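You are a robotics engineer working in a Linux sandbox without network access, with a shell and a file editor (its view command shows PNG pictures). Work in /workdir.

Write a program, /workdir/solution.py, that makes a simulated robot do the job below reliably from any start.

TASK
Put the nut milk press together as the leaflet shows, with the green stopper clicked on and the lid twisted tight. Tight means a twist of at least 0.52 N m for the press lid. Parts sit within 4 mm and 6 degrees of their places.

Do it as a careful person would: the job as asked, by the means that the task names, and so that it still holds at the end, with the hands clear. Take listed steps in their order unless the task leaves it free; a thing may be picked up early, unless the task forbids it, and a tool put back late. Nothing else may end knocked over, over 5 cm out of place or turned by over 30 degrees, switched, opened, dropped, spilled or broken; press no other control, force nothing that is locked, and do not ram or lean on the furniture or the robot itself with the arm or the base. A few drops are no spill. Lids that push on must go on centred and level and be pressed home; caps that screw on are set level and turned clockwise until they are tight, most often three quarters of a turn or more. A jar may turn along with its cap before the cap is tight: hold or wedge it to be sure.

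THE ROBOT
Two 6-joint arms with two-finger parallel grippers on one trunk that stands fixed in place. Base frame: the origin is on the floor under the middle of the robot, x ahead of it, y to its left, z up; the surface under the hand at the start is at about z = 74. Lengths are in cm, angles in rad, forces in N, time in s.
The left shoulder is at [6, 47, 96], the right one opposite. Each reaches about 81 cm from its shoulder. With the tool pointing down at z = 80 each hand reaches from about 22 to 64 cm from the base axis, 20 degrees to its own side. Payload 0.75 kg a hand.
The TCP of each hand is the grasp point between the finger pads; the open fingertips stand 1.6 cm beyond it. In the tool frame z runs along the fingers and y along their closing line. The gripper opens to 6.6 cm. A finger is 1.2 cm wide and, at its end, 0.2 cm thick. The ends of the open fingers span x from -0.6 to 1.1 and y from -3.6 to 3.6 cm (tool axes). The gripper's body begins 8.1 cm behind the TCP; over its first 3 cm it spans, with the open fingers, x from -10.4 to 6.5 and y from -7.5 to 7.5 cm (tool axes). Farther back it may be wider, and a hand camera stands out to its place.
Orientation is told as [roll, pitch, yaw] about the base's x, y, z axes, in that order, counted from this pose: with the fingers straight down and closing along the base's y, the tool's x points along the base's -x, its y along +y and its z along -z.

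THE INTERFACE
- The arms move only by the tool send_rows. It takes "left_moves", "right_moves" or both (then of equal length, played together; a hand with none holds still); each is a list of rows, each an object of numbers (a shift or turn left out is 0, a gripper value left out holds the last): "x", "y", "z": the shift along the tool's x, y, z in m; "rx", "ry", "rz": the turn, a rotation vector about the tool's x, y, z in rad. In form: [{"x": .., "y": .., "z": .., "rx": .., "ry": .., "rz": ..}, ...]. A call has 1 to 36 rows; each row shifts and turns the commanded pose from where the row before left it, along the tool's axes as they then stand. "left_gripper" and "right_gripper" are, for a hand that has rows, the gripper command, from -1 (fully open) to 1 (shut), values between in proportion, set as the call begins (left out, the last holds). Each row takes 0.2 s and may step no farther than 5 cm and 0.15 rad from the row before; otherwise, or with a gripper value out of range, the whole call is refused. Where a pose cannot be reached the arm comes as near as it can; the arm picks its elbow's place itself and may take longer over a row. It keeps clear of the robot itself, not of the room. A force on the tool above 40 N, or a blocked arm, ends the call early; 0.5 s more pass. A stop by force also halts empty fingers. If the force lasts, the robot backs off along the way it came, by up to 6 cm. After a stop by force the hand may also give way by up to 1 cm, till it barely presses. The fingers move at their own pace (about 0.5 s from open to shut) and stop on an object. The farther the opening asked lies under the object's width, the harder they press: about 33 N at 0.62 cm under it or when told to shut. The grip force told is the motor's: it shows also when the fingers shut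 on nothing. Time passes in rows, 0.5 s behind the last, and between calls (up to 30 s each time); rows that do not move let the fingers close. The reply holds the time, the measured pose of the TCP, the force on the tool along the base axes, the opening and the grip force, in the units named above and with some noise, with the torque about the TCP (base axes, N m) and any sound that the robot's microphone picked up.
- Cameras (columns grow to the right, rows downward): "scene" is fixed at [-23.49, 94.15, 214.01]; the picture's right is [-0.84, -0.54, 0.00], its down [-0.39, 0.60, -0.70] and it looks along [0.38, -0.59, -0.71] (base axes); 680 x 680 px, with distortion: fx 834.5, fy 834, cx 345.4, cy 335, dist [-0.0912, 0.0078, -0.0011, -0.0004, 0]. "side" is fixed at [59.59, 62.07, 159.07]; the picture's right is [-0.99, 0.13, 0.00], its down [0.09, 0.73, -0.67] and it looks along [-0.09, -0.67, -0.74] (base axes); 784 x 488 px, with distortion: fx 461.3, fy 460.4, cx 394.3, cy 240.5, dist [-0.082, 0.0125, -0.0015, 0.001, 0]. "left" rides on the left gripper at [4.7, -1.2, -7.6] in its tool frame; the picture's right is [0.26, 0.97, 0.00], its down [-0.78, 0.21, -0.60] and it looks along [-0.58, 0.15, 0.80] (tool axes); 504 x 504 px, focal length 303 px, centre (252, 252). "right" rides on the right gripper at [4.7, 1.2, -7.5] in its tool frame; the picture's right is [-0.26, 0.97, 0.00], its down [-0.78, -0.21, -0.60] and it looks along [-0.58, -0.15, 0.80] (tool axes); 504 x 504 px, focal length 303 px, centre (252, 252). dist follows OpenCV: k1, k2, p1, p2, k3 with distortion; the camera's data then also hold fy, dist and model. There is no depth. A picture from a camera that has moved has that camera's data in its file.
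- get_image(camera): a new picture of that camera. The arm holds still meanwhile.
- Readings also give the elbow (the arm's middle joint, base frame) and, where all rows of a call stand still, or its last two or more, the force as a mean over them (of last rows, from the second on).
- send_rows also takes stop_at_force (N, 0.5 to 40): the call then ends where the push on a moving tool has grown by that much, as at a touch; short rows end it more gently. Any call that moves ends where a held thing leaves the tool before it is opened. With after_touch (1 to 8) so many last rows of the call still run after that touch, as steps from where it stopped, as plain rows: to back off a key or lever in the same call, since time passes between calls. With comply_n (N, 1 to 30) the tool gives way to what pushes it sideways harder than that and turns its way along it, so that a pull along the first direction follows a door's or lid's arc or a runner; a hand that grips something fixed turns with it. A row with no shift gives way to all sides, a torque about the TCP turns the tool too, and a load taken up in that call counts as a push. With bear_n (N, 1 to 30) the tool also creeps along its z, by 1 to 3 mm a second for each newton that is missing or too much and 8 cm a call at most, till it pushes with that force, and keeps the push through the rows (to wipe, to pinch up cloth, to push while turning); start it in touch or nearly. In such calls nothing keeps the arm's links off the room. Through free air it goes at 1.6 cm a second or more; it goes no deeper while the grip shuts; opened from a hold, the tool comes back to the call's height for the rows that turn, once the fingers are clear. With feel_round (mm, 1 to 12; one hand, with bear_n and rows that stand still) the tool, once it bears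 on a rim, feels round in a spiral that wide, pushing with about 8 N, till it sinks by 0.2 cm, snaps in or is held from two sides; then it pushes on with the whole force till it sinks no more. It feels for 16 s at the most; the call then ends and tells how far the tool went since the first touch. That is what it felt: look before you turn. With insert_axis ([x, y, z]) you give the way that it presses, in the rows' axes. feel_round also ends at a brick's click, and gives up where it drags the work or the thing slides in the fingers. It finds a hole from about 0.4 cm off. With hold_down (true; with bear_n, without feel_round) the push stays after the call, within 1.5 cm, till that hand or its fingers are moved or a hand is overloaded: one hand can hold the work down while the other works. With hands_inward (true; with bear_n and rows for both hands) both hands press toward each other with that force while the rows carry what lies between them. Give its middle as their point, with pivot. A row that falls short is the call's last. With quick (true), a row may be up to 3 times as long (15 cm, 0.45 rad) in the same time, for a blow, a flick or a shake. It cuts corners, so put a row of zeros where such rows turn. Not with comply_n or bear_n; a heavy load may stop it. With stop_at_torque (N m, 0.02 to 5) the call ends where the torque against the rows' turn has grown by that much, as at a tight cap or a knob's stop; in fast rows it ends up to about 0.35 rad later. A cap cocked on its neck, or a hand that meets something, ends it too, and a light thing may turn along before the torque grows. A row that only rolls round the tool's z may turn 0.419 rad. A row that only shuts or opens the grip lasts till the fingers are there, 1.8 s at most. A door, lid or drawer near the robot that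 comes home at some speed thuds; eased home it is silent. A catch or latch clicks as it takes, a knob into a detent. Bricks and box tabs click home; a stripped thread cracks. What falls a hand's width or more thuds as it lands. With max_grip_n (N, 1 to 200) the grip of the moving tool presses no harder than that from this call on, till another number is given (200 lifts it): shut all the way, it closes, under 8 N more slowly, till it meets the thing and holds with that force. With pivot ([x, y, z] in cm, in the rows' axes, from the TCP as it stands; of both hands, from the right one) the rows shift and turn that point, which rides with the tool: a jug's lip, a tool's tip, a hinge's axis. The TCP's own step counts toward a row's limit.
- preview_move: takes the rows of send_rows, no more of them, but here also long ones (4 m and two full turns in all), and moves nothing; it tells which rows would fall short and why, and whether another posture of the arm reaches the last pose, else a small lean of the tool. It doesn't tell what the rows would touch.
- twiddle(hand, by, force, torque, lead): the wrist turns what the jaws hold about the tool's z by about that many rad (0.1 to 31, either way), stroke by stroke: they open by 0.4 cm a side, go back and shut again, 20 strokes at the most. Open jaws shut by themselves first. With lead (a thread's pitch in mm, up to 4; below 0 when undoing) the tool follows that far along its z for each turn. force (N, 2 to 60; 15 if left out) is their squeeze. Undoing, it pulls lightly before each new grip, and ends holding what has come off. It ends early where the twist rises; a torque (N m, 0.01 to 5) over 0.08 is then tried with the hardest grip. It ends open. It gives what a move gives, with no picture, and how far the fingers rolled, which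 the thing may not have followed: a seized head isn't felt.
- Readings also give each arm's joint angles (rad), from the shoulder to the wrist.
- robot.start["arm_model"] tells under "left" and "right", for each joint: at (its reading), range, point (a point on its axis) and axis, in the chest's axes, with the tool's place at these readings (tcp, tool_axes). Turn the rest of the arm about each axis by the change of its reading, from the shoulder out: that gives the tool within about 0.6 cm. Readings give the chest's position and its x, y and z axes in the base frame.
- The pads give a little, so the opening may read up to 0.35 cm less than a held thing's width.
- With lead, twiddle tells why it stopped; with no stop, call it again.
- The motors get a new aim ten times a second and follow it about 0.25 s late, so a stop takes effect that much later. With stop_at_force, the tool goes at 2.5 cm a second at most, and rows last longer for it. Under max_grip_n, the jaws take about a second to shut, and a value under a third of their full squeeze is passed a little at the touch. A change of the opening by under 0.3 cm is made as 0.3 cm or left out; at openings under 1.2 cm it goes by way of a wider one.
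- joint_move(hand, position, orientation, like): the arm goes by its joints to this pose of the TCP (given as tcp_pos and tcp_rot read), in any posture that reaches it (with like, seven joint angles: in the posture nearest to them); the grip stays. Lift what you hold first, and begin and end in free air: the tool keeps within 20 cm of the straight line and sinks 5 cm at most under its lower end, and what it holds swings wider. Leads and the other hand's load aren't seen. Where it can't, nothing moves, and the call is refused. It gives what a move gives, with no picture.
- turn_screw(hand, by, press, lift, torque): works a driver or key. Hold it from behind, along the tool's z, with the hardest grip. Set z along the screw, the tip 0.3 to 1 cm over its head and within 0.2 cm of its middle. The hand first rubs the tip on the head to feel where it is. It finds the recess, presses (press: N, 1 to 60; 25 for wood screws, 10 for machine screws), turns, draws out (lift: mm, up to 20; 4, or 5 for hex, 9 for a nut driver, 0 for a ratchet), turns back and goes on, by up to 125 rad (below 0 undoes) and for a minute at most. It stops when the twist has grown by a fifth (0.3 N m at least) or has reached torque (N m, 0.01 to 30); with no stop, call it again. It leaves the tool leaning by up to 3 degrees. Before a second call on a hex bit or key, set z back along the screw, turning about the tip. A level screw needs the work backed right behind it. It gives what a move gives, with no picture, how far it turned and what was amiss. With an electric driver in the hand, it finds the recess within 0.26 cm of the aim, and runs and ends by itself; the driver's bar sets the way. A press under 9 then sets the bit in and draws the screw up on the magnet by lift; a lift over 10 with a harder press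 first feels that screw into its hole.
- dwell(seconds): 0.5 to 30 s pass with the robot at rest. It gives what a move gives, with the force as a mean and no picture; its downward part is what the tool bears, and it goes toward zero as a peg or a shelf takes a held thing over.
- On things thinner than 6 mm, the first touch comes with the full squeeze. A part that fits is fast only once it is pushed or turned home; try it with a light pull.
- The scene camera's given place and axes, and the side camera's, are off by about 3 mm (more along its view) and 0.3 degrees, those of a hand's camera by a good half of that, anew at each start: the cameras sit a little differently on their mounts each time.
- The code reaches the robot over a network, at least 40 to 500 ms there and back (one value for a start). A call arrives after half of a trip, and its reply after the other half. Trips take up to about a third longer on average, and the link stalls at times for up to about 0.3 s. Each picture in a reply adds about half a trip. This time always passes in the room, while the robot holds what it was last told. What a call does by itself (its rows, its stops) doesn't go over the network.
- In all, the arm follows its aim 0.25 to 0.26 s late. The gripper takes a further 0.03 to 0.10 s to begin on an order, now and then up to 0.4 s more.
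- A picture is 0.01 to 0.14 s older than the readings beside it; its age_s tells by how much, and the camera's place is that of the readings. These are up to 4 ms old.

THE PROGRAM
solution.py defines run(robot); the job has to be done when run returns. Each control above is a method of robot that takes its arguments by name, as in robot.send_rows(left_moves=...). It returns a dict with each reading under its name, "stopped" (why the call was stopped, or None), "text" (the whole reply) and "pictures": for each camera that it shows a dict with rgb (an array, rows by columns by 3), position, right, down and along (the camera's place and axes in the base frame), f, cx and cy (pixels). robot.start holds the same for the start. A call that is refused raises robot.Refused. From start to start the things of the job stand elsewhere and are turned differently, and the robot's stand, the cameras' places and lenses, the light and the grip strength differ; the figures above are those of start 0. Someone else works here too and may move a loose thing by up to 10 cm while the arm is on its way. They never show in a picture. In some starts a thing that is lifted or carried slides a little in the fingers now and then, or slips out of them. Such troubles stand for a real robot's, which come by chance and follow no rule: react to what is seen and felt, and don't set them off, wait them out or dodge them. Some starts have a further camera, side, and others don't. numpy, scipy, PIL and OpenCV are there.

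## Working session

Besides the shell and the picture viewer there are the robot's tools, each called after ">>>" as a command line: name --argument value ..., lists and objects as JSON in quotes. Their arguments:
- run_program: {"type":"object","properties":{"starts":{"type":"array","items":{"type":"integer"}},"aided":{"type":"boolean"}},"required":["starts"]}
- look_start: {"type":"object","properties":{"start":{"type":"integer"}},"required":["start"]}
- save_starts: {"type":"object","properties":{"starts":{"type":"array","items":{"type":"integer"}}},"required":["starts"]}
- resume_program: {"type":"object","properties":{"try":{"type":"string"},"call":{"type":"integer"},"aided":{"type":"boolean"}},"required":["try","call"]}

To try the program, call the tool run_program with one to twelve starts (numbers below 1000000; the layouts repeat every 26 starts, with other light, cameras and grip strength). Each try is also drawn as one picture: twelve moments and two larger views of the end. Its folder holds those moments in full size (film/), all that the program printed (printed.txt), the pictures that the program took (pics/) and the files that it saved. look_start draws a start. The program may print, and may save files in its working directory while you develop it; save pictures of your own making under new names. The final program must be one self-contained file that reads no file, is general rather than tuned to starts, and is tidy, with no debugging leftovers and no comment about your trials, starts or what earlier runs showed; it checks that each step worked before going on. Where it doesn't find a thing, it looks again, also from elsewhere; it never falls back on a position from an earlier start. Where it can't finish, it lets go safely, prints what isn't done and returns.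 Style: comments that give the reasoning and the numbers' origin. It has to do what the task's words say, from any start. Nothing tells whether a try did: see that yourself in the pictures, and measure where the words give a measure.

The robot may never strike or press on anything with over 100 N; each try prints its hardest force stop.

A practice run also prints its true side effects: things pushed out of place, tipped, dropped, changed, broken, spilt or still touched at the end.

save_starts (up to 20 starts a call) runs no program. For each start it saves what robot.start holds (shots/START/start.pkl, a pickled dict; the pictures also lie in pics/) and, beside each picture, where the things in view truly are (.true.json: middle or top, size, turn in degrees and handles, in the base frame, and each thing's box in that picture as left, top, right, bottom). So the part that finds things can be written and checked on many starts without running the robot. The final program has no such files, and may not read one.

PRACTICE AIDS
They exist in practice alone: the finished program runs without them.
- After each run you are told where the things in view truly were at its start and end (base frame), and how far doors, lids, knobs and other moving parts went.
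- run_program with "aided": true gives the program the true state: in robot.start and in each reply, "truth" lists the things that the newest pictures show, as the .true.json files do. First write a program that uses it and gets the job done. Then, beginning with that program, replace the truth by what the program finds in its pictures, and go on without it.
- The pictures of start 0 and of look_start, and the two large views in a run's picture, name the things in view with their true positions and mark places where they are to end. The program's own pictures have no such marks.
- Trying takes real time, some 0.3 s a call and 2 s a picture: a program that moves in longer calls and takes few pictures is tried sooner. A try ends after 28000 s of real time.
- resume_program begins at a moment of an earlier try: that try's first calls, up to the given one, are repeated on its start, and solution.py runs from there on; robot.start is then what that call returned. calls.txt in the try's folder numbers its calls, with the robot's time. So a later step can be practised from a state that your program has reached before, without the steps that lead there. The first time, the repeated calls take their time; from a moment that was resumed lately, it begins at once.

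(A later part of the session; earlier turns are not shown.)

```bash
cd /workdir && cat src/80_job.py
```

```text
# ---------------------------------------------------------------------------
# The job
# ---------------------------------------------------------------------------

# Bold shapes first: a place that one of them takes is not offered to the faint ones.
SEARCH_ORDER = ("strainer", "cage", "pulp cup", "stopper", "pusher", "auger", "milk cup", "bowl", "lid")
ATTEMPTS = 5
# What a mishap with a part may knock out of place, and can then still be set right.
AT_RISK = {"bowl": ("pulp cup", "milk cup"), "stopper": ("bowl",)}
PULP_SPOUT = (-8.6, 0.0, 2.3)     # a spot on its top, in the bowl's axes
TIGHT = 0.64     # N m: the 0.52 asked for, and the 0.12 that is read while the lid runs free


class Job:
    def __init__(self, robot):
        self.robot, self.world = robot, World(robot.start)
        self.drive, self.eyes = Drive(robot, self.world), Eyes(robot, self.world)
        self.hands = Hands(self.world, self.drive, self.eyes)
        self.done = []
        self.threaded = self.tight = False     # the lid

    # -- looking round ------------------------------------------------------

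    def find_base(self, fixed):
        """The fixed cameras are ten times better known than the hands', so they go first."""
        if find_fixture(self.world, fixed, "base"):
            return
        for aside, ahead in itertools.product((10, -10, 30, -30), (55, 40)):     # all within reach
            hand = "left" if aside > 0 else "right"
            self.hands.rest(OTHER[hand])
            self.hands.watch(hand, np.array([ahead, aside, TABLE_Z]), 36)
            if find_fixture(self.world, self.eyes.look(hand), "base"):
                return
        raise Trouble("the base is nowhere to be seen")

    def calibrate(self, hand):
        """Learn an arm's errors from the base; what is known of them is dropped if it does not fit."""
        world = self.world
        for distance in (30, 24, 36, 27):
            self.hands.watch(hand, apply(world.frame("base"), 5 * UP), distance)
            views, trial = self.eyes.look(hand), world.fork()
            align_view(trial, views[0], ["base"])
            if trial.supports(views, ["base"]).get("base", 0) > SEEN:
                return world.adopt(trial)
            world.reset(hand + " joints", JOINT_ERRORS)
        raise Trouble(f"the {hand} camera does not show the base")

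    def find_tray(self, hand, fixed):
        """Find the tray on this hand's side of the base; gives the hand's view of it."""
        world, name, side = self.world, hand + " tray", 1 if hand == "left" else -1
        for ahead, aside in itertools.product((-2, -14), (30, 42)):     # base and tray are each 30 cm long
            spot = world.frame("base")[:3, 3] + [ahead, side * aside, 0]
            self.hands.watch(hand, spot, 36)
            views = self.eyes.look(hand)
            if find_fixture(world, views + fixed, name):
                break
        else:
            raise Trouble(f"the {name} is nowhere to be seen")
        if norm(spot - world.frame(name)[:3, 3]) > 4:
            self.hands.watch(hand, world.frame(name)[:3, 3], 36)
            views = self.eyes.look(hand)
            align_view(world, views[0], ["base", name])
        return views[0]

    def survey(self):
        world = self.world
        self.hands.rest_both()
        fixed = self.eyes.look(*world.fixed_cameras)
        # The fingers in the hands' own pictures show how those cameras sit.
        world.fit(self.eyes.look(*HANDS), [], reaches=(22.0, 12.0, 6.0, 3.0))
        self.find_base(fixed)
        own = []
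        for hand in HANDS:
            self.calibrate(hand)
            own.append(self.find_tray(hand, fixed))
        trays = [around(world.frame(name)[:3, 3], 15) for name in FIXTURES[1:]]
        for name in SEARCH_ORDER:
            self.eyes.search(fixed + own, name, trays)

    def locate(self, name):
        """Look for a part where it was last, and then over the whole table from several places."""
        world = self.world
        spots = [world.frame(other)[:3, 3] + [x, 0, 0] for x in (0, -17) for other in FIXTURES[::-1]]
        if name in world.anchors:
            last = world.frame(name)
            if norm((last - seat_of(world, name))[:2, 3]) < 3:
                self.watch_seat(name)
                if self.inspect(name):
                    return
            spots.insert(0, np.r_[last[:2, 3], TABLE_Z])
        for spot in spots:
            hand = "left" if spot[1] > 0 else "right"
            self.hands.rest(OTHER[hand])
            self.hands.watch(hand, spot, 36)
            views = self.eyes.look(hand, *world.fixed_cameras)
            align_view(world, views[0], list(world.anchors))
            if self.eyes.search(views, name, [around(spot, 18)], fallen=name in world.anchors):
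                return
        self.watch_seat(name)
        if not self.eyes.search_seat(self.eyes.look(*HANDS), name):
            raise Trouble(f"the {name} is nowhere to be seen")

    def watch_seat(self, name):
        for hand in HANDS:
            self.hands.watch(hand, seat_of(self.world, name)[:3, 3] + top_of(name) / 2 * UP, 22)

    def inspect(self, name):
        """Measure a part that should be in its seat but may be stuck above it; False if unseen."""
        world, part = self.world, PARTS[name]
        seat = pose(seat_of(world, name)[:3, 3], upright(world.frame(name))[:3, :3])
        for other in self.done[2:]:     # the bowl has 2 mm of play, and all in it goes along
            world.loosen(other, sigmas(0.08, 0.02, 0.1, 0.5))
        world.put(name, seat, sigmas(0.05, 0.05, 0.3, 0.1))
        stuck = [(rise, doubt(name, 0.5, 0.6, 7.0, 4.0)) for rise in np.arange(0.3, part.clear + 1, 1.5)]
        views = self.eyes.look(*HANDS)
        return self.eyes.measure(views, name, doubt(name, 0.15, 0.2, 1.5, 2.0), stuck) > GLIMPSED

    def is_seated(self, name):
        """Within the 4 mm and 6 degrees asked for, less what the cameras may be off by."""
        miss = difference(self.world.frame(name), seat_of(self.world, name))
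        turn = norm(miss[3:]) if name == "bowl" else tilt_of(self.world.frame(name))
        return norm(miss[:2]) < 0.3 and abs(miss[2]) < 0.35 and turn < 4.5 * DEG

    def sits(self, name):
        """Whether a part is seen in its seat from where the hands are."""
        return self.inspect(name) and self.is_seated(name)

    def examine(self, name):
        """Have both hands go and look whether a part sits in its seat."""
        self.watch_seat(name)
        return self.sits(name)

    # -- setting a part in --------------------------------------------------

    def fetch(self, name):
        """Get a part into a hand that can seat it; gives that carry."""
        for _ in range(ATTEMPTS):
            loose = [other for other in SEARCH_ORDER if other in self.world.anchors
                     and self.world.frame(other)[2, 3] < TABLE_Z + 1]
            self.eyes.review(self.eyes.look(*self.world.fixed_cameras), loose)
            # The left hand is needed on the bowl while the stopper goes on.
            carry, last = plan_delivery(self.world, name, ("right",) if name == "stopper" else HANDS)
            if self.hands.take(name, carry):
                if last:
                    return carry
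                self.hands.set_down(name, carry.hand, carry.goal)
        raise Trouble(f"the {name} is never where it was seen")

    def line_up(self, name, carry, turn=0.0):
        """Bring a part over its seat, watched from two sides; gives the seat in the part's turn."""
        hands, part = self.hands, PARTS[name]

        def seat():
            return pose(seat_of(self.world, name)[:3, 3], rot_z(turn) @ carry.goal[:3, :3])

        hands.go(carry.hand, hands.tool_for(name, seat(), part.clear + HOVER))
        hands.watch(OTHER[carry.hand], seat()[:3, 3] + (part.clear + 1) * UP, 22)
        hands.check_hold(name, HANDS, sigmas(0.2, 0.2, 2.0, 1.0))
        hands.hover(name, seat(), part.clear + 1.3, 0.4)
        hands.check_hold(name, HANDS, sigmas(0.05, 0.05, 0.5, 0.3))
        return seat()

    def insert(self, name, carry):
        """Lower a part into its seat and let it go; if it catches, lift it and aim anew."""
        hands, hand, part = self.hands, carry.hand, PARTS[name]
        for turn in (0, 20, -20, 10, -10):     # the auger's hidden socket has to meet a six-sided shaft
            seat = self.line_up(name, carry, turn * DEG * (name == "auger"))
            hands.hover(name, seat, part.mouth + 0.45, 0.08)
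            # Going down by stages keeps the force to a few newtons where the part catches.
            for height in (*np.arange(part.mouth - 0.6, part.drop + 0.3, -1.2), part.drop):
                short = self.drive.lower(hand, hands.tool_for(name, seat, height))
                if short > 0.25:
                    short = self.drive.lower(hand, hands.tool_for(name, seat, height - 0.3)) - 0.3
                if short > 0.35:
                    break
            # Once it is well into the fit, a part slides home better by itself.
            if height + short < part.caught or not hands.holds(name, hand):
                return hands.let_go(name, hand)
            self.drive.rise(hand, part.clear + HOVER - height)
        raise Trouble(f"the {name} does not go in")

    # -- the stopper --------------------------------------------------------

    def back_bowl(self, hand):
        """Hold shut fingertips just over the pulp spout, which a push on the stopper would lift."""
        world, drive = self.world, self.drive
        room, bearing = Room(world, hand, 0.0), world.arms[hand].bearing(world.frame("bowl")[:3, 3])

        def over_spout(axes, gap):
            return pose(apply(world.frame("bowl"), PULP_SPOUT) + gap * UP - axes @ TIP, axes)

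        cost, lean, swing = min((grasp_cost(world, hand, room, over_spout(leaning(bearing + swing, lean), 1.3), 5.0)
                                 + lean + 0.5 * swing ** 2, lean, swing) for lean in LEANS for swing in SWINGS)
        if cost == np.inf:
            raise Trouble("the bowl cannot be backed")
        axes = leaning(bearing + swing, lean)
        drive.grip(hand, 0)
        drive.travel(hand, over_spout(axes, 3.0))
        self.eyes.measure(self.eyes.look(hand), "bowl", sigmas(0.02, 0.02, 0.1, 0.1))
        drive.settle(hand, over_spout(axes, 0.8), TIP, 0.3)
        drive.lower(hand, over_spout(axes, 0.15))

    def clicked(self):
        return any("snap" in sound or "click" in sound for sound in self.drive.sounds)

    def click_stopper(self, carry):
        """The stopper fits its peg to half a millimetre, so the last of the way is felt."""
        world, hands, drive, hand = self.world, self.hands, self.drive, carry.hand
        seat, mouth = self.line_up("stopper", carry), PARTS["stopper"].mouth

        def on_peg():
            return self.clicked() or world.frame("stopper")[2, 3] < seat[2, 3] + PARTS["stopper"].caught

        self.back_bowl(OTHER[hand])
        for _ in range(ATTEMPTS):
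            hands.hover("stopper", seat, mouth + 0.4, 0.08)
            drive.lower(hand, hands.tool_for("stopper", seat, mouth - 0.1))
            if not on_peg():
                drive.feel_home(hand)
            if on_peg():
                break
            drive.rise(hand, 2.0)
            world.loosen("bowl", sigmas(0.08, 0.02, 0.1, 1.0))
            hands.check_hold("stopper", HANDS, sigmas(0.05, 0.05, 1.0, 0.3))
            seat[:3, 3] = seat_of(world, "stopper")[:3, 3]
        else:
            raise Trouble("the stopper does not find its peg")
        for newtons in (6, 10, 14, 18, 22, 25, 28, 31, 33, 34):     # push fits take up to about 25 N
            slid = norm((world.frame("stopper") - seat)[:3, 3]) > 0.7
            if self.clicked() or slid or not drive.exert(hand, newtons):
                break
        drive.relax(hand)
        hands.let_go("stopper", hand)
        drive.rise(OTHER[hand], 3.0)

    # -- the lid ------------------------------------------------------------

    def plan_strokes(self, lid):
        """Hand, lean and range of headings for turning the lid.

        The last wrist joint gives only 0.55 N m. Leaning by 45 degrees or more
        shares the twist with the other joints, and so brings TIGHT within reach.
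        """
        options = []
        for hand in HANDS:
            for (lean, _), costs in grasp_costs(self.world, hand, "lid", lid, 3.0).items():
                easy = [heading for heading, cost in costs.items() if cost < min(costs.values()) + 0.5]
                if lean > 44 * DEG and len(easy) > 1 and np.diff(easy).max() < 16 * DEG:
                    options.append((min(costs.values()) - 0.5 * len(easy), hand, lean, max(easy), min(easy)))
        if not options:
            raise Trouble("no hand can turn the lid")
        return min(options)[1:]

    def grasp_lid(self, hand, grip):
        """The open fingers clear the chute by only 3 mm a side, so they take aim from right above it."""
        world = self.world
        self.hands.go(hand, before("lid", world.frame("lid"), world.frame("lid") @ grip, 2.5))
        self.eyes.measure(self.eyes.look(hand), "lid", doubt("lid", 0.1, 0.1, 0.3, 0.0))
        self.hands.close_on("lid", hand, world.frame("lid") @ grip)

    def wring(self, hand, span):
        """Turn the gripped lid clockwise by about span at most; tells whether it got tight.

        Fingers that slip far round a tight lid would tip the bowl. The twist grows
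        by some 0.15 N m a degree, so it is read every 5 degrees, then every 1.2.
        """
        world, drive = self.world, self.drive
        axis = pose(world.frame("lid")[:3, 3])
        grip, turned, twist, resisting = inverse(axis) @ world.tool(hand), 0.0, 0.0, []
        while turned < span + 10 * DEG * bool(resisting):
            turns = turned + (1.2 if resisting else 5) * DEG * np.array([0.3, 0.7, 1, 1, 1])
            path = [world.joints_for(hand, axis @ pose(rotation=rot_z(-turn)) @ grip) for turn in turns]
            if not drive.follow(hand, path, down=10, twist=twist) or not self.hands.holds("lid", hand):
                raise Trouble("the fingers lost their hold on the lid")
            turned, twist = turns[-1], max(0.0, drive.reply[hand + "_torque"][2])
            resisting = [*resisting, twist] if twist > 0.3 else []
            if len(resisting) > 1 and twist > TIGHT + 0.15:     # by this much single readings scatter
                return True
            if len(resisting) > 5:     # the fingers slip, so this is all that they can give
                return np.mean(resisting[-3:]) > TIGHT
        return False

    def twist_lid(self):
        """Turn the lid clockwise stroke by stroke. The bowl's spouts wedge it in the base."""
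        hands, lid = self.hands, upright(self.world.frame("lid"))
        hand, lean, first, last = self.plan_strokes(lid)
        grasp = grasp_pose("lid", lid, first, lean, 1)
        hands.rest(OTHER[hand])
        for _ in range(3 + int(4 * math.pi / (first - last))):
            self.grasp_lid(hand, inverse(lid) @ grasp)
            self.threaded = True
            self.tight = self.wring(hand, first - last)
            self.drive.relax(hand)
            if self.tight:
                return hands.let_go("lid", hand)
            hands.release("lid", hand)
        raise Trouble("the lid does not get tight")

    def reseat_bowl(self):
        """With the lid screwed on, a bowl that has ridden up on its ring is set back by the chute."""
        world, hands, lid = self.world, self.hands, self.world.frame("bowl") @ pose(PARTS["lid"].seat)
        carry = min((plan_carry(world, hand, "lid", lid, lid, 3.0) for hand in HANDS), key=lambda each: each.cost)
        if carry.cost == np.inf:
            raise Trouble("no hand can get at the lid")
        hand = carry.hand
        world.put("lid", lid, doubt("lid", 0.15, 0.2, 1.0, 0.0))
        self.grasp_lid(hand, carry.grip)
        home = seat_of(world, "bowl") @ inverse(world.frame("bowl")) @ world.tool(hand)
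        for height in (0.8, 0.0):     # the ring is 0.7 cm high
            self.drive.lower(hand, shifted(home, height * UP))
        hands.let_go("lid", hand)

    # -- all in order -------------------------------------------------------

    def free_hands(self):
        """After a mishap: stand on the table what is still held, and let go of all else."""
        world, hands = self.world, self.hands
        for hand in sorted(HANDS, key=lambda key: world.held_by(key) is not None):
            name = world.held_by(hand)
            if name and world.openings[hand] > 0.12:     # fingers shut on nothing read 0
                hands.put_away(name, hand)
                continue
            if name:
                world.hand_over(name, None)
            self.drive.relax(hand)
            self.drive.grip(hand, min(WIDE_OPEN, world.openings[hand] + 1.2))
            self.drive.rise(hand, 4.0)
            self.drive.grip(hand, WIDE_OPEN)

    def attempt(self, name):
        if name == "stopper":
            if not self.clicked():
                self.click_stopper(self.fetch(name))
            good = self.examine("bowl") and self.sits(name) and self.clicked()
        elif name == "lid" and self.threaded:     # lifting it now would lift the bowl too
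            if not self.examine("bowl"):
                self.reseat_bowl()
            good = self.examine("bowl") and self.inspect(name)
        elif self.is_seated(name):
            good = True
        else:
            self.insert(name, self.fetch(name))
            good = self.sits(name)
        if good and name == "lid":
            if not self.tight:
                self.twist_lid()
            good = self.examine("bowl") and self.sits(name)
        if not good:
            raise Trouble(f"the {name} does not sit as it should")

    def fit(self, name):
        """Keep at a part till it is seen to sit. After a mishap, nothing is taken for granted."""
        for count in range(ATTEMPTS):
            try:
                if count:
                    self.free_hands()
                    for hand in HANDS if count > 1 else ():
                        self.calibrate(hand)
                    for earlier in AT_RISK.get(name, ()):
                        if not self.examine(earlier):
                            self.locate(earlier)
                            self.fit(earlier)
                if (count or name not in self.world.anchors) and not (name == "lid" and self.threaded):
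                    self.locate(name)
                return self.attempt(name)
            except (Trouble, self.robot.Refused) as trouble:
                print(f"Fitting the {name}: {trouble}.")
        raise Trouble(f"the {name} could not be fitted")

    def assemble(self):
        for name in PARTS:
            if name not in self.done:
                self.drive.sounds.clear()
                self.fit(name)
                self.done.append(name)
        # The later steps might have knocked the parts on the outside.
        knocked = [name for name in ("bowl", "stopper", "pulp cup", "milk cup")
                   if not (self.sits(name) or self.examine(name))]
        self.done = [name for name in self.done if name not in knocked]

    def withdraw(self):
        """Let go of everything and draw both hands clear."""
        for _ in range(ATTEMPTS):
            try:
                if len(self.done) < len(PARTS):
                    self.free_hands()
                return self.hands.rest_both()
            except (Trouble, self.robot.Refused) as trouble:
                print(f"Drawing back: {trouble}.")


def run(robot):
    job = Job(robot)
    try:
        job.survey()
        job.assemble()
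    except Exception as trouble:     # whatever went wrong, the hands still have to let go
        print(f"Giving up: {trouble}.")
    job.withdraw()
    missing = [name for name in PARTS if name not in job.done]
    print("Not in place: " + ", ".join(missing) + "." if missing else "The press is assembled.")
```

```bash
cd /workdir && sed -n 135,220p src/50_search.py; cat src/55_parts.py src/58_planning.py
```

```text
def candidates(world, views, name, low, high, tilt, count=3):
    """The likeliest poses of a part that rests at this tilt within a rectangle of the table."""
    step, places, scores = (0.3 if name == "stopper" else 0.5), [], []
    attitude, shapes = resting(name, tilt), round_shapes(name)
    # The outline changes with the place, so it is worked out anew every 12 cm or so.
    cells = np.ceil((high - low) / 12)
    for *corner, yaw in itertools.product(*map(range, cells.astype(int)), np.arange(0, 360 if tilt else 1, 15)):
        start = low + (high - low) * corner / cells
        spots = grid(start, start + (high - low) / cells, step).reshape(-1, 2)
        spots = spots[np.argsort(norm(spots - spots.mean(axis=0), axis=1))]
        spots = np.roll(spots, len(spots) // 2, axis=0)
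        places.append(standing(spots, floor_height(world, spots), [yaw * DEG]))
        scores.append(rough_scores(world, views, name, places[-1] @ attitude, 0.6 * step, shapes))
    places, scores = np.vstack(places), np.concatenate(scores)
    for other in world.anchors.keys() - {name, *FIXTURES[1:]}:
        if world.anchors[other][0] is None:
            apart = norm(places[:, :2, 3] - world.frame(other)[:2, 3], axis=1)
            scores[apart < radius_of(name) + radius_of(other) - 2.0 - tilt] = 0
    for _ in range(count):
        place = places[scores.argmax()]
        scores[norm(places[:, :2, 3] - place[:2, 3], axis=1) < 1.5] = 0
        # A round part shows no turn; it keeps the one it had here, or lies square on its tray.
        known = name in world.anchors and norm((world.frame(name) - place)[:3, 3]) < 2
        guide = name if known else min(FIXTURES[1:], key=lambda key: norm((world.frame(key) - place)[:3, 3]))
        spins = {"bowl": np.arange(-180, 181, 4), "cage": np.arange(-90, 91, 3)}.get(name, np.zeros(1)) * DEG
        yaws = yaw_of(place) + np.arange(-12, 13, 3) * DEG if tilt else yaw_of(world.frame(guide)) + spins
        spots = grid(place[:2, 3] - 0.6, place[:2, 3] + 0.6, 0.2).reshape(-1, 2)
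        frames = standing(spots, place[2, 3], yaws) @ attitude
        frame = frames[rough_scores(world, views, name, frames, 0.2, shapes if tilt else None).argmax()]
        yield max((frame @ pose(rotation=rot_z(spin)) for spin in (spins if tilt else [0])),
                  key=lambda spun: rough_scores(world, views, name, spun[None], 0.2)[0])


def stolen_share(world, views, name):
    """How much of a part's support it owes to edges that things behind it would explain as well.

    A steel ring of the base, say, looks just like the rim of a cup that stands before it.
    """
    without = world.fork()
    del without.anchors[name]
    near = [other for other in without.anchors if norm((world.frame(other) - world.frame(name))[:3, 3]) < 25]
    with_it, without_it = (sum(outline.support() for _, outline in belief.outlines(views, near, belief.mean))
                           for belief in (world, without))
    own = sum(outline.weights.sum() for _, outline in world.outlines(views, [name], world.mean))
    return max(0.0, without_it - with_it) / (own + 2)


def best_fit(world, views, name, frames, loosely):
    """Fit a part from each of these guessed poses: the best (support, belief).

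    Loose fits match chance edges more easily, so they have to be clearly better.
    """
    spread = doubt(name, 0.5, 0.5, 6.0, 5.0) if loosely else doubt(name, 0.5, 0.03, 0.1, 5.0)
    fits = [try_guess(world, views, name, frame, spread, loosely) for frame in frames]
    return max(((share - 0.08 * loosely - (stolen_share(trial, views, name) if share > SEEN else 0), trial)
                for share, trial in fits), key=FIRST)


def find_part(world, views, name, areas, fallen):
    """The best fit of a part in these areas; a fallen one may lie on its side or lean on an edge."""
    def guesses(tilt):
        return [frame for area in areas for frame in candidates(world, views, name, *area, tilt)]

    frames = guesses(0.0)
    results = [best_fit(world, views, name, frames, False)]
    if fallen:
        results.append(best_fit(world, views, name, frames + guesses(TOPPLED[name] * DEG), True))
    return max(results, key=FIRST)


def find_askew(world, views, name, seat, height):
    """The best fit of a part that has fallen onto its seat at any slant, and up to this high."""
    middles = seat[:3, 3] + grid((-3, -3, 1), (3, 3, height + top_of(name) / 2), 0.75).reshape(-1, 3)
    places, found = standing(middles[:, :2], middles[:, 2], [yaw_of(seat)]), []
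    for tilt, toward in itertools.product(np.arange(12, 100, 12) * DEG, np.arange(0, 360, 15) * DEG):
        frames = places @ pose(rotation=rot(tilt * rot_z(toward)[:, 1])) @ pose(-top_of(name) / 2 * UP)
        scores = rough_scores(world, views, name, frames, 0.4)
        found.append((scores.max(), frames[scores.argmax()]))
    return best_fit(world, views, name, [frame for _, frame in sorted(found, key=FIRST)[-5:]], True)
# ---------------------------------------------------------------------------
# The leaflet: which part goes where, in order, and how each is held
# ---------------------------------------------------------------------------

# parent, seat  the part's origin when it is home, in the axes of what carries it
# clear, mouth  heights over the seat at which it is free of everything, and at
#               which the close fit begins
# caught, drop  heights over the seat below which the fit guides it, and at which
#               the fingers run out of room
# rim, height   where the fingertips meet the part (rim 0: across its middle)
# width, free   the opening that is read when they hold it there, and the least that frees it
# keyed         the turn about the upright, in degrees, after which it fits again (0: any)
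Part = collections.namedtuple("Part", "parent seat clear mouth caught drop rim height width free keyed")
PARTS = {
    "pulp cup": Part("base", (-10.4, 0, 1.42), 0.4, 0.4, 0.3, 0.0, 0.0, 6.0, 5.6, 6.6, 0),
    "milk cup": Part("base", (10.4, 0, 1.42), 0.4, 0.4, 0.3, 0.0, 0.0, 6.0, 5.6, 6.6, 0),
    "bowl": Part("base", (0, 0, 10.03), 3.2, 3.2, 2.7, 0.0, 5.365, 5.6, 0.3, 1.3, 360),
    "stopper": Part("bowl", (8.9, 0, 1.75), 0.85, 0.85, 0.42, 0.0, 0.0, 1.3, 1.6, 2.6, 0),
    "cage": Part("bowl", (0, 0, 0.48), 6.5, 6.5, 6.0, 2.2, 4.865, 5.3, 0.35, 1.35, 360),
    "strainer": Part("bowl", (0, 0, 0.48), 6.5, 2.9, 2.6, 2.2, 4.22, 5.3, 0.68, 2.6, 0),
    "auger": Part("base", (0, 0, 10.83), 6.2, 2.4, 1.4, 0.0, 0.0, 6.65, 1.55, 2.55, 60),
    "lid": Part("bowl", (0, 0, 6.1), 2.3, 0.9, 0.4, 0.0, 0.0, 5.0, 5.8, 6.6, 0),
    "pusher": Part("lid", (0, 0, 3.0), 3.8, 3.8, 3.3, 0.0, 0.0, 5.6, 2.2, 3.2, 0),
}
PAD = np.array([0.35, 0.0, 1.1])     # middle of a fingertip's last centimetre, in the tool's axes
TIP = np.array([0.87, 0.0, 1.65])    # the corner of the fingertips that is lowest when they lean
WIDE_OPEN = 6.6
HOVER = 2.0                          # room under a carried part, for the arm's sag


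class Trouble(Exception):
    """A step did not work out; the message says how."""


def upright(frame):
    return pose(frame[:3, 3], rot_z(yaw_of(frame)))


def seat_of(world, name):
    part = PARTS[name]
    return upright(world.frame(part.parent) @ pose(part.seat))


def top_of(name):
    return max(shape.bounds()[1, 2] for shape in SHAPES[name])


def doubt(name, sideways, upward, tilt, yaw):
    """A spread for a part's pose. A round part's turn does not show, so it is left as it is."""
    return sigmas(sideways, upward, tilt, yaw if name in NOT_ROUND else 0.1)


def gape_for(name):
    """An opening with which the fingers may come down 3 mm off, if the gripper has that much."""
    return min(WIDE_OPEN, PARTS[name].free + 0.6)


def grasp_pose(name, frame, heading, lean, side):
    """The tool's pose on a part that has this pose; side picks one of the two rim spots."""
    part, axes = PARTS[name], leaning(heading - yaw_of(frame), lean)
    spot = side * part.rim * axes[:, 1] + part.height * UP
    if name == "strainer":     # the outer fingertip has to reach the cone under the wide rim
        axes = rot(side * 25 * DEG * np.cross(UP, axes[:, 1])) @ axes
    return frame @ pose(spot - axes @ PAD, axes)


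def before(name, frame, tool, gap):
    """A grasp drawn back till the fingertips clear the part by about gap: up, or out of a rim."""
    way_out = frame[:3, 2] if PARTS[name].rim else UP
    return shifted(tool, (top_of(name) - PARTS[name].height + 0.7 + gap) * way_out)
# ---------------------------------------------------------------------------
# Planning: room round the gripper, ways, grasps and viewpoints
# ---------------------------------------------------------------------------

LEANS = np.arange(10, 61, 5) * DEG
SWINGS = np.arange(-60, 61, 15) * DEG     # headings, counted from the arm's own bearing


@functools.lru_cache(maxsize=256)
def skin(shape):
    """Points all over a shape, dense enough to test it against parts of this size."""
    if isinstance(shape, Hull):
        pairs = np.array(list(itertools.combinations(shape.corners[:8], 2)))
        return np.unique(np.vstack([shape.corners, pairs.mean(axis=1)]).round(2), axis=0)
    corners = np.vstack([shape.profile, shape.start + shape.step / 2])
    return np.unique([rot_z(angle) @ [radius, 0, height] + shape.centre for radius, height in corners
                      for angle in np.arange(12) * math.pi / 6], axis=0)


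class Room:
    """What one hand has to keep clear of, with all that it carries."""

    def __init__(self, world, hand, opening, ignore=()):
        self.points = np.vstack([skin(shape) for shape in fingers(round(opening, 1)) + GRIPPER_BODY])
        load = world.held_by(hand)
        if load and load not in ignore:
            in_hand = inverse(world.tool(hand)) @ world.frame(load)
            self.points = np.vstack([self.points] + [apply(in_hand, skin(shape)) for shape in SHAPES[load]])
        self.things = [(SHAPES[name], inverse(world.frame(name)), 0.0)
                       for name in world.anchors if name != load and name not in ignore]
        other = OTHER[hand]
        if other not in ignore:     # its shape is known only roughly, hence the margin
            self.things.append((fingers(world.openings[other]) + GRIPPER_BODY, inverse(world.tool(other)), 1.5))
            self.things.append(([ARM_LINK], inverse(world.arms[other].links(world.joints[other])[1]), 1.5))

    def clearance(self, tool):
        points = apply(tool, self.points)
        least = min(5.0, points[:, 2].min() - TABLE_Z)
        for shapes, to_thing, margin in self.things:
            local = apply(to_thing, points)
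            low, high = local.min(axis=0), local.max(axis=0)
            for shape in shapes:
                middle, radius = enclosing_ball(shape)
                if norm(np.clip(middle, low, high) - middle) < radius + least + margin:
                    least = min(least, shape.distance(local).min() - margin)
        return least


def strain(world, hand, tool):
    """How awkward a pose is for the arm: 0 if easy, infinite if out of its range.

    A nearly straight elbow or wrist is close to a singularity, where small
    corrections of the tool take large turns of the joints.
    """
    arm = world.arms[hand]
    wrist = arm.wrist(tool)
    # The robot refuses poses that are this near to the arm's foot, or to the stand between the arms.
    cramped = norm(tool[:2, 3] - arm.shoulder[:2]) < 17 or (wrist[0] < 14 and wrist[2] < 0)
    if cramped or norm(wrist) > arm.upper + arm.fore:
        return np.inf
    joints = world.joints_for(hand, tool)
    slack = arm.upper + arm.fore - norm(arm.wrist(arm.forward(joints)))
    spare = np.minimum(joints - arm.limits[:, 0], arm.limits[:, 1] - joints).min()
    if slack < 1.5 or spare < 4 * DEG or joints[4] < 12 * DEG or abs(joints[3]) > 110 * DEG:
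        return np.inf
    return 0.15 * max(0, 5 - slack) ** 2 + max(0, 2 - joints[4] / (14 * DEG)) + max(0, 1 - spare / (10 * DEG))


def grasp_cost(world, hand, room, tool, lift):
    """The cost of working at this pose and straight above it."""
    cost = strain(world, hand, tool) + strain(world, hand, shifted(tool, lift * UP))
    if cost == np.inf:
        return cost
    gap = min(room.clearance(tool), room.clearance(shifted(tool, 0.6 * lift * UP)))
    return cost / 2 + 4 * max(0, 1.2 - gap) ** 2 if gap > 0.1 else np.inf


def grasp_costs(world, hand, name, frame, lift, alone=True):
    """{(lean, side): {heading: cost}} of all ways for this hand to hold a part at this pose."""
    # Parts that nest are no obstacles to each other's fingertips: drop sees to those.
    nest = [other for other in world.anchors if other in PARTS
            and norm(world.frame(other)[:2, 3] - frame[:2, 3]) < 2]
    room = Room(world, hand, gape_for(name), [name, *nest, OTHER[hand] if alone else None])
    bearing = round(world.arms[hand].bearing(frame[:3, 3]) / (15 * DEG)) * 15 * DEG
    result = collections.defaultdict(dict)
    # Flat fingers that lie too far along the bowl's round wall would tip it.
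    leans = LEANS[LEANS < 36 * DEG] if name == "bowl" else LEANS
    for lean, side, swing in itertools.product(leans, (1, -1) if PARTS[name].rim else (1,), SWINGS):
        cost = grasp_cost(world, hand, room, grasp_pose(name, frame, bearing + swing, lean, side), lift)
        if cost < np.inf:
            # The more the hand leans, the less its camera sees of what lies below.
            result[lean, side][bearing + swing] = cost + (lean / (42 * DEG)) ** 4 + lean + 0.5 * swing ** 2
    return result


# grip is the tool's pose in the part's axes, goal the part's pose at the end.
Carry = collections.namedtuple("Carry", "cost hand grip goal")
NO_CARRY = Carry(np.inf, None, None, None)


def plan_carry(world, hand, name, start, goal, lift):
    """The easiest grasp with which one hand takes a part from start to goal."""
    takes = grasp_costs(world, hand, name, start, 4.0)
    gives = grasp_costs(world, hand, name, goal, lift) if takes else {}
    best, period = NO_CARRY, (PARTS[name].keyed or 1) * DEG
    for key in takes.keys() & gives.keys():
        for (taken, first), (given, second) in itertools.product(takes[key].items(), gives[key].items()):
            turn = yaw_of(start) + given - taken - yaw_of(goal)
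            fitting = round(turn / period) * period
            if first + second < best.cost and abs(turn - fitting) < 7.6 * DEG:     # half a step of SWINGS
                best = Carry(first + second, hand, inverse(start) @ grasp_pose(name, start, taken, *key),
                             goal @ pose(rotation=rot_z(fitting)))
    return best


def relay_spot(world, name):
    """A free place on the table that both hands reach with ease."""
    base = world.frame("base")
    wanted = np.array([base[0, 3] - 18, base[1, 3] / 3])
    spots = grid(wanted - [4, 14], wanted + [4, 14], 2.0).reshape(-1, 2)
    points = np.vstack([skin(shape) for shape in SHAPES[name]])

    def merit(frame):
        gap = min(shape.distance(apply(inverse(world.frame(other)) @ frame, points)).min()
                  for other in world.anchors if other != name for shape in SHAPES[other])
        return 10 * min(gap, 3.0) - norm(frame[:2, 3] - wanted)

    return max(standing(spots, TABLE_Z, [yaw_of(base)]), key=merit)


def grips_on_fallen(world, hand, name):
    """For each lean against a lying part's axis, the easiest grip on it: (cost, grip)."""
    start, rim = world.frame(name), PARTS[name].rim
    room = Room(world, hand, gape_for(name), [name, OTHER[hand]])
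    # Fingers that lean by over 45 degrees along a rim run into its curve.
    for lean, side in itertools.product(np.arange(15, 46 if rim else 121, 10), (1, -1) if rim else (1,)):
        options = []
        for heading in np.arange(0, 360, 10):
            tool = start @ grasp_pose(name, np.eye(4), heading * DEG, lean * DEG, side)
            tool[2, 3] += 0.2 * (name == "stopper")     # keeps the fingertips off the table
            if tool[2, 2] < -0.15 and (rim or abs(tool[2, 1]) < 0.2):
                cost = (grasp_cost(world, hand, room, tool, 4.0) + 2 + 2 * tool[2, 2]
                        + grasp_cost(world, hand, room, before(name, start, tool, 1.8), 2.0) / 2)
                options.append((cost, inverse(start) @ tool))
        yield from sorted(options, key=FIRST)[:1]


def plan_righting(world, name):
    """A carry that stands a fallen part up or, failing that, lays it with its top toward an arm."""
    start, spot, best = world.frame(name), relay_spot(world, name), NO_CARRY
    goals = [(0, spot @ pose(rotation=rot_z(yaw * DEG))) for yaw in range(0, 360, 15)]
    lying = resting(name, tilt_of(start))
    lying[:3, :3] = rot_z(-math.atan2(start[1, 2], start[0, 2])) @ start[:3, :3]
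    goals += [(12, pose(spot[:3, 3], rot_z(arm.bearing(spot[:3, 3]) + math.pi)) @ lying)
              for arm in world.arms.values()]
    for hand in HANDS:
        room = Room(world, hand, gape_for(name), [name, OTHER[hand]])
        for (first, grip), (extra, goal) in itertools.product(grips_on_fallen(world, hand, name), goals):
            if first + extra < best.cost:
                cost = (first + extra + grasp_cost(world, hand, room, goal @ grip, 3.0)
                        + abs(world.arms[hand].joints(goal @ grip)[3]))     # a twisted forearm sways
                best = min(best, Carry(cost, hand, grip, goal), key=lambda carry: carry.cost)
    return best


def plan_delivery(world, name, hands):
    """The next carry toward a part's seat, and whether it is the last.

    The press stands at the edge of both arms' reach. If the hand that can take
    the part cannot also seat it with ease, it sets it down for the other one.
    """
    part, start, seat = PARTS[name], world.frame(name), seat_of(world, name)
    spot, lift = relay_spot(world, name), part.clear + HOVER
    if tilt_of(start) > 30 * DEG:
        options = [(plan_righting(world, name), 0, False)]
    else:
        options = [(plan_carry(world, hand, name, start, seat, lift), 0, True) for hand in hands]
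        if min(option[0].cost for option in options) > 4:
            onward = 2 + min(plan_carry(world, hand, name, spot, seat, lift).cost for hand in hands)
            options += [(plan_carry(world, hand, name, start, spot, 3.0), onward, False) for hand in HANDS]
    carry, onward, last = min(options, key=lambda option: option[0].cost + option[1])
    if carry.cost + onward == np.inf:
        raise Trouble(f"no hand can get at the {name}")
    return carry, last


def viewpoint(world, hand, target, distance):
    """A pose from which this hand's camera shows a point just beyond its fingertips."""
    room, mount = Room(world, hand, WIDE_OPEN), world.mounts[hand]
    best = np.inf, None
    for extra, lean, swing in itertools.product((0, 4, 8, 14, 22, -distance / 3), LEANS[:7:2], SWINGS[2:-2]):
        axes = leaning(world.arms[hand].bearing(target) + swing, lean)
        tool = pose(target - axes @ apply(mount, (distance + extra) * unit(np.array([0, -0.25, 1]))), axes)
        cost = max(extra / 6, -extra) + abs(swing) + 2 * abs(lean - 30 * DEG)
        if cost < best[0]:
            cost += strain(world, hand, tool) + 2 * (5 - room.clearance(tool))
            best = min(best, (cost, tool), key=FIRST)
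    if best[1] is None:
        raise Trouble(f"the {hand} hand has nowhere to look from")
    return best[1]


def eased(count):
    """Shares of a way that start and end gently."""
    share = np.arange(1, count + 1) / count
    return share - 0.6 * np.sin(2 * math.pi * share) / (2 * math.pi)


def straight(arm, start, end, pace):
    """Joint readings along the tool's straight way, about pace cm to a row."""
    origin = arm.forward(start)
    change = difference(arm.forward(end), origin)
    count = math.ceil(max(norm(change[:3]), 25 * norm(change[3:]), 0.01) / pace)
    return [arm.joints(nudged(origin, share * change)) for share in eased(count)]


def route(world, hand, start, end, ignore=()):
    """The lowest way up, across and down that keeps 2.5 cm from everything.

    Across, the joints turn evenly, which keeps the arm within its reach and off
    its singularities. Near the ends the way may be as tight as they are.
    """
    arm = world.arms[hand]
    room = Room(world, hand, world.openings[hand], ignore)
    ends = [arm.forward(joints) for joints in (start, end)]
    true_ends = [world.tool(hand, joints=joints) for joints in (start, end)]
    tight = [room.clearance(tool) - 0.4 for tool in true_ends]
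    best = -np.inf, None
    for level in min(tool[2, 3] for tool in ends) + np.arange(0, 34, 3):
        over = [arm.joints(shifted(tool, max(0, level - tool[2, 3]) * UP)) for tool in ends]
        count = math.ceil(max(norm(ends[0][:3, 3] - ends[1][:3, 3]) / 3, abs(over[1] - over[0]).max() / 0.1, 2))
        path = ((straight(arm, start, over[0], 2.0) if level > ends[0][2, 3] else [])
                + [over[0] + share * (over[1] - over[0]) for share in eased(count)]
                + (straight(arm, over[1], end, 1.5) if level > ends[1][2, 3] else []))
        spare = np.inf
        for joints in path:
            tool = world.tool(hand, joints=joints)
            needed = min(2.5, *(gap + 0.3 * norm(tool[:2, 3] - at[:2, 3]) for gap, at in zip(tight, true_ends)))
            spare = min(spare, room.clearance(tool) - needed)
            if spare < best[0]:
                break
        if spare >= 0:
            return path
        best = max(best, (spare + 0.05, path), key=FIRST) if spare > best[0] else best
    if best[0] < -1.5:
        raise Trouble(f"the {hand} arm has no free way")
    return best[1]
```

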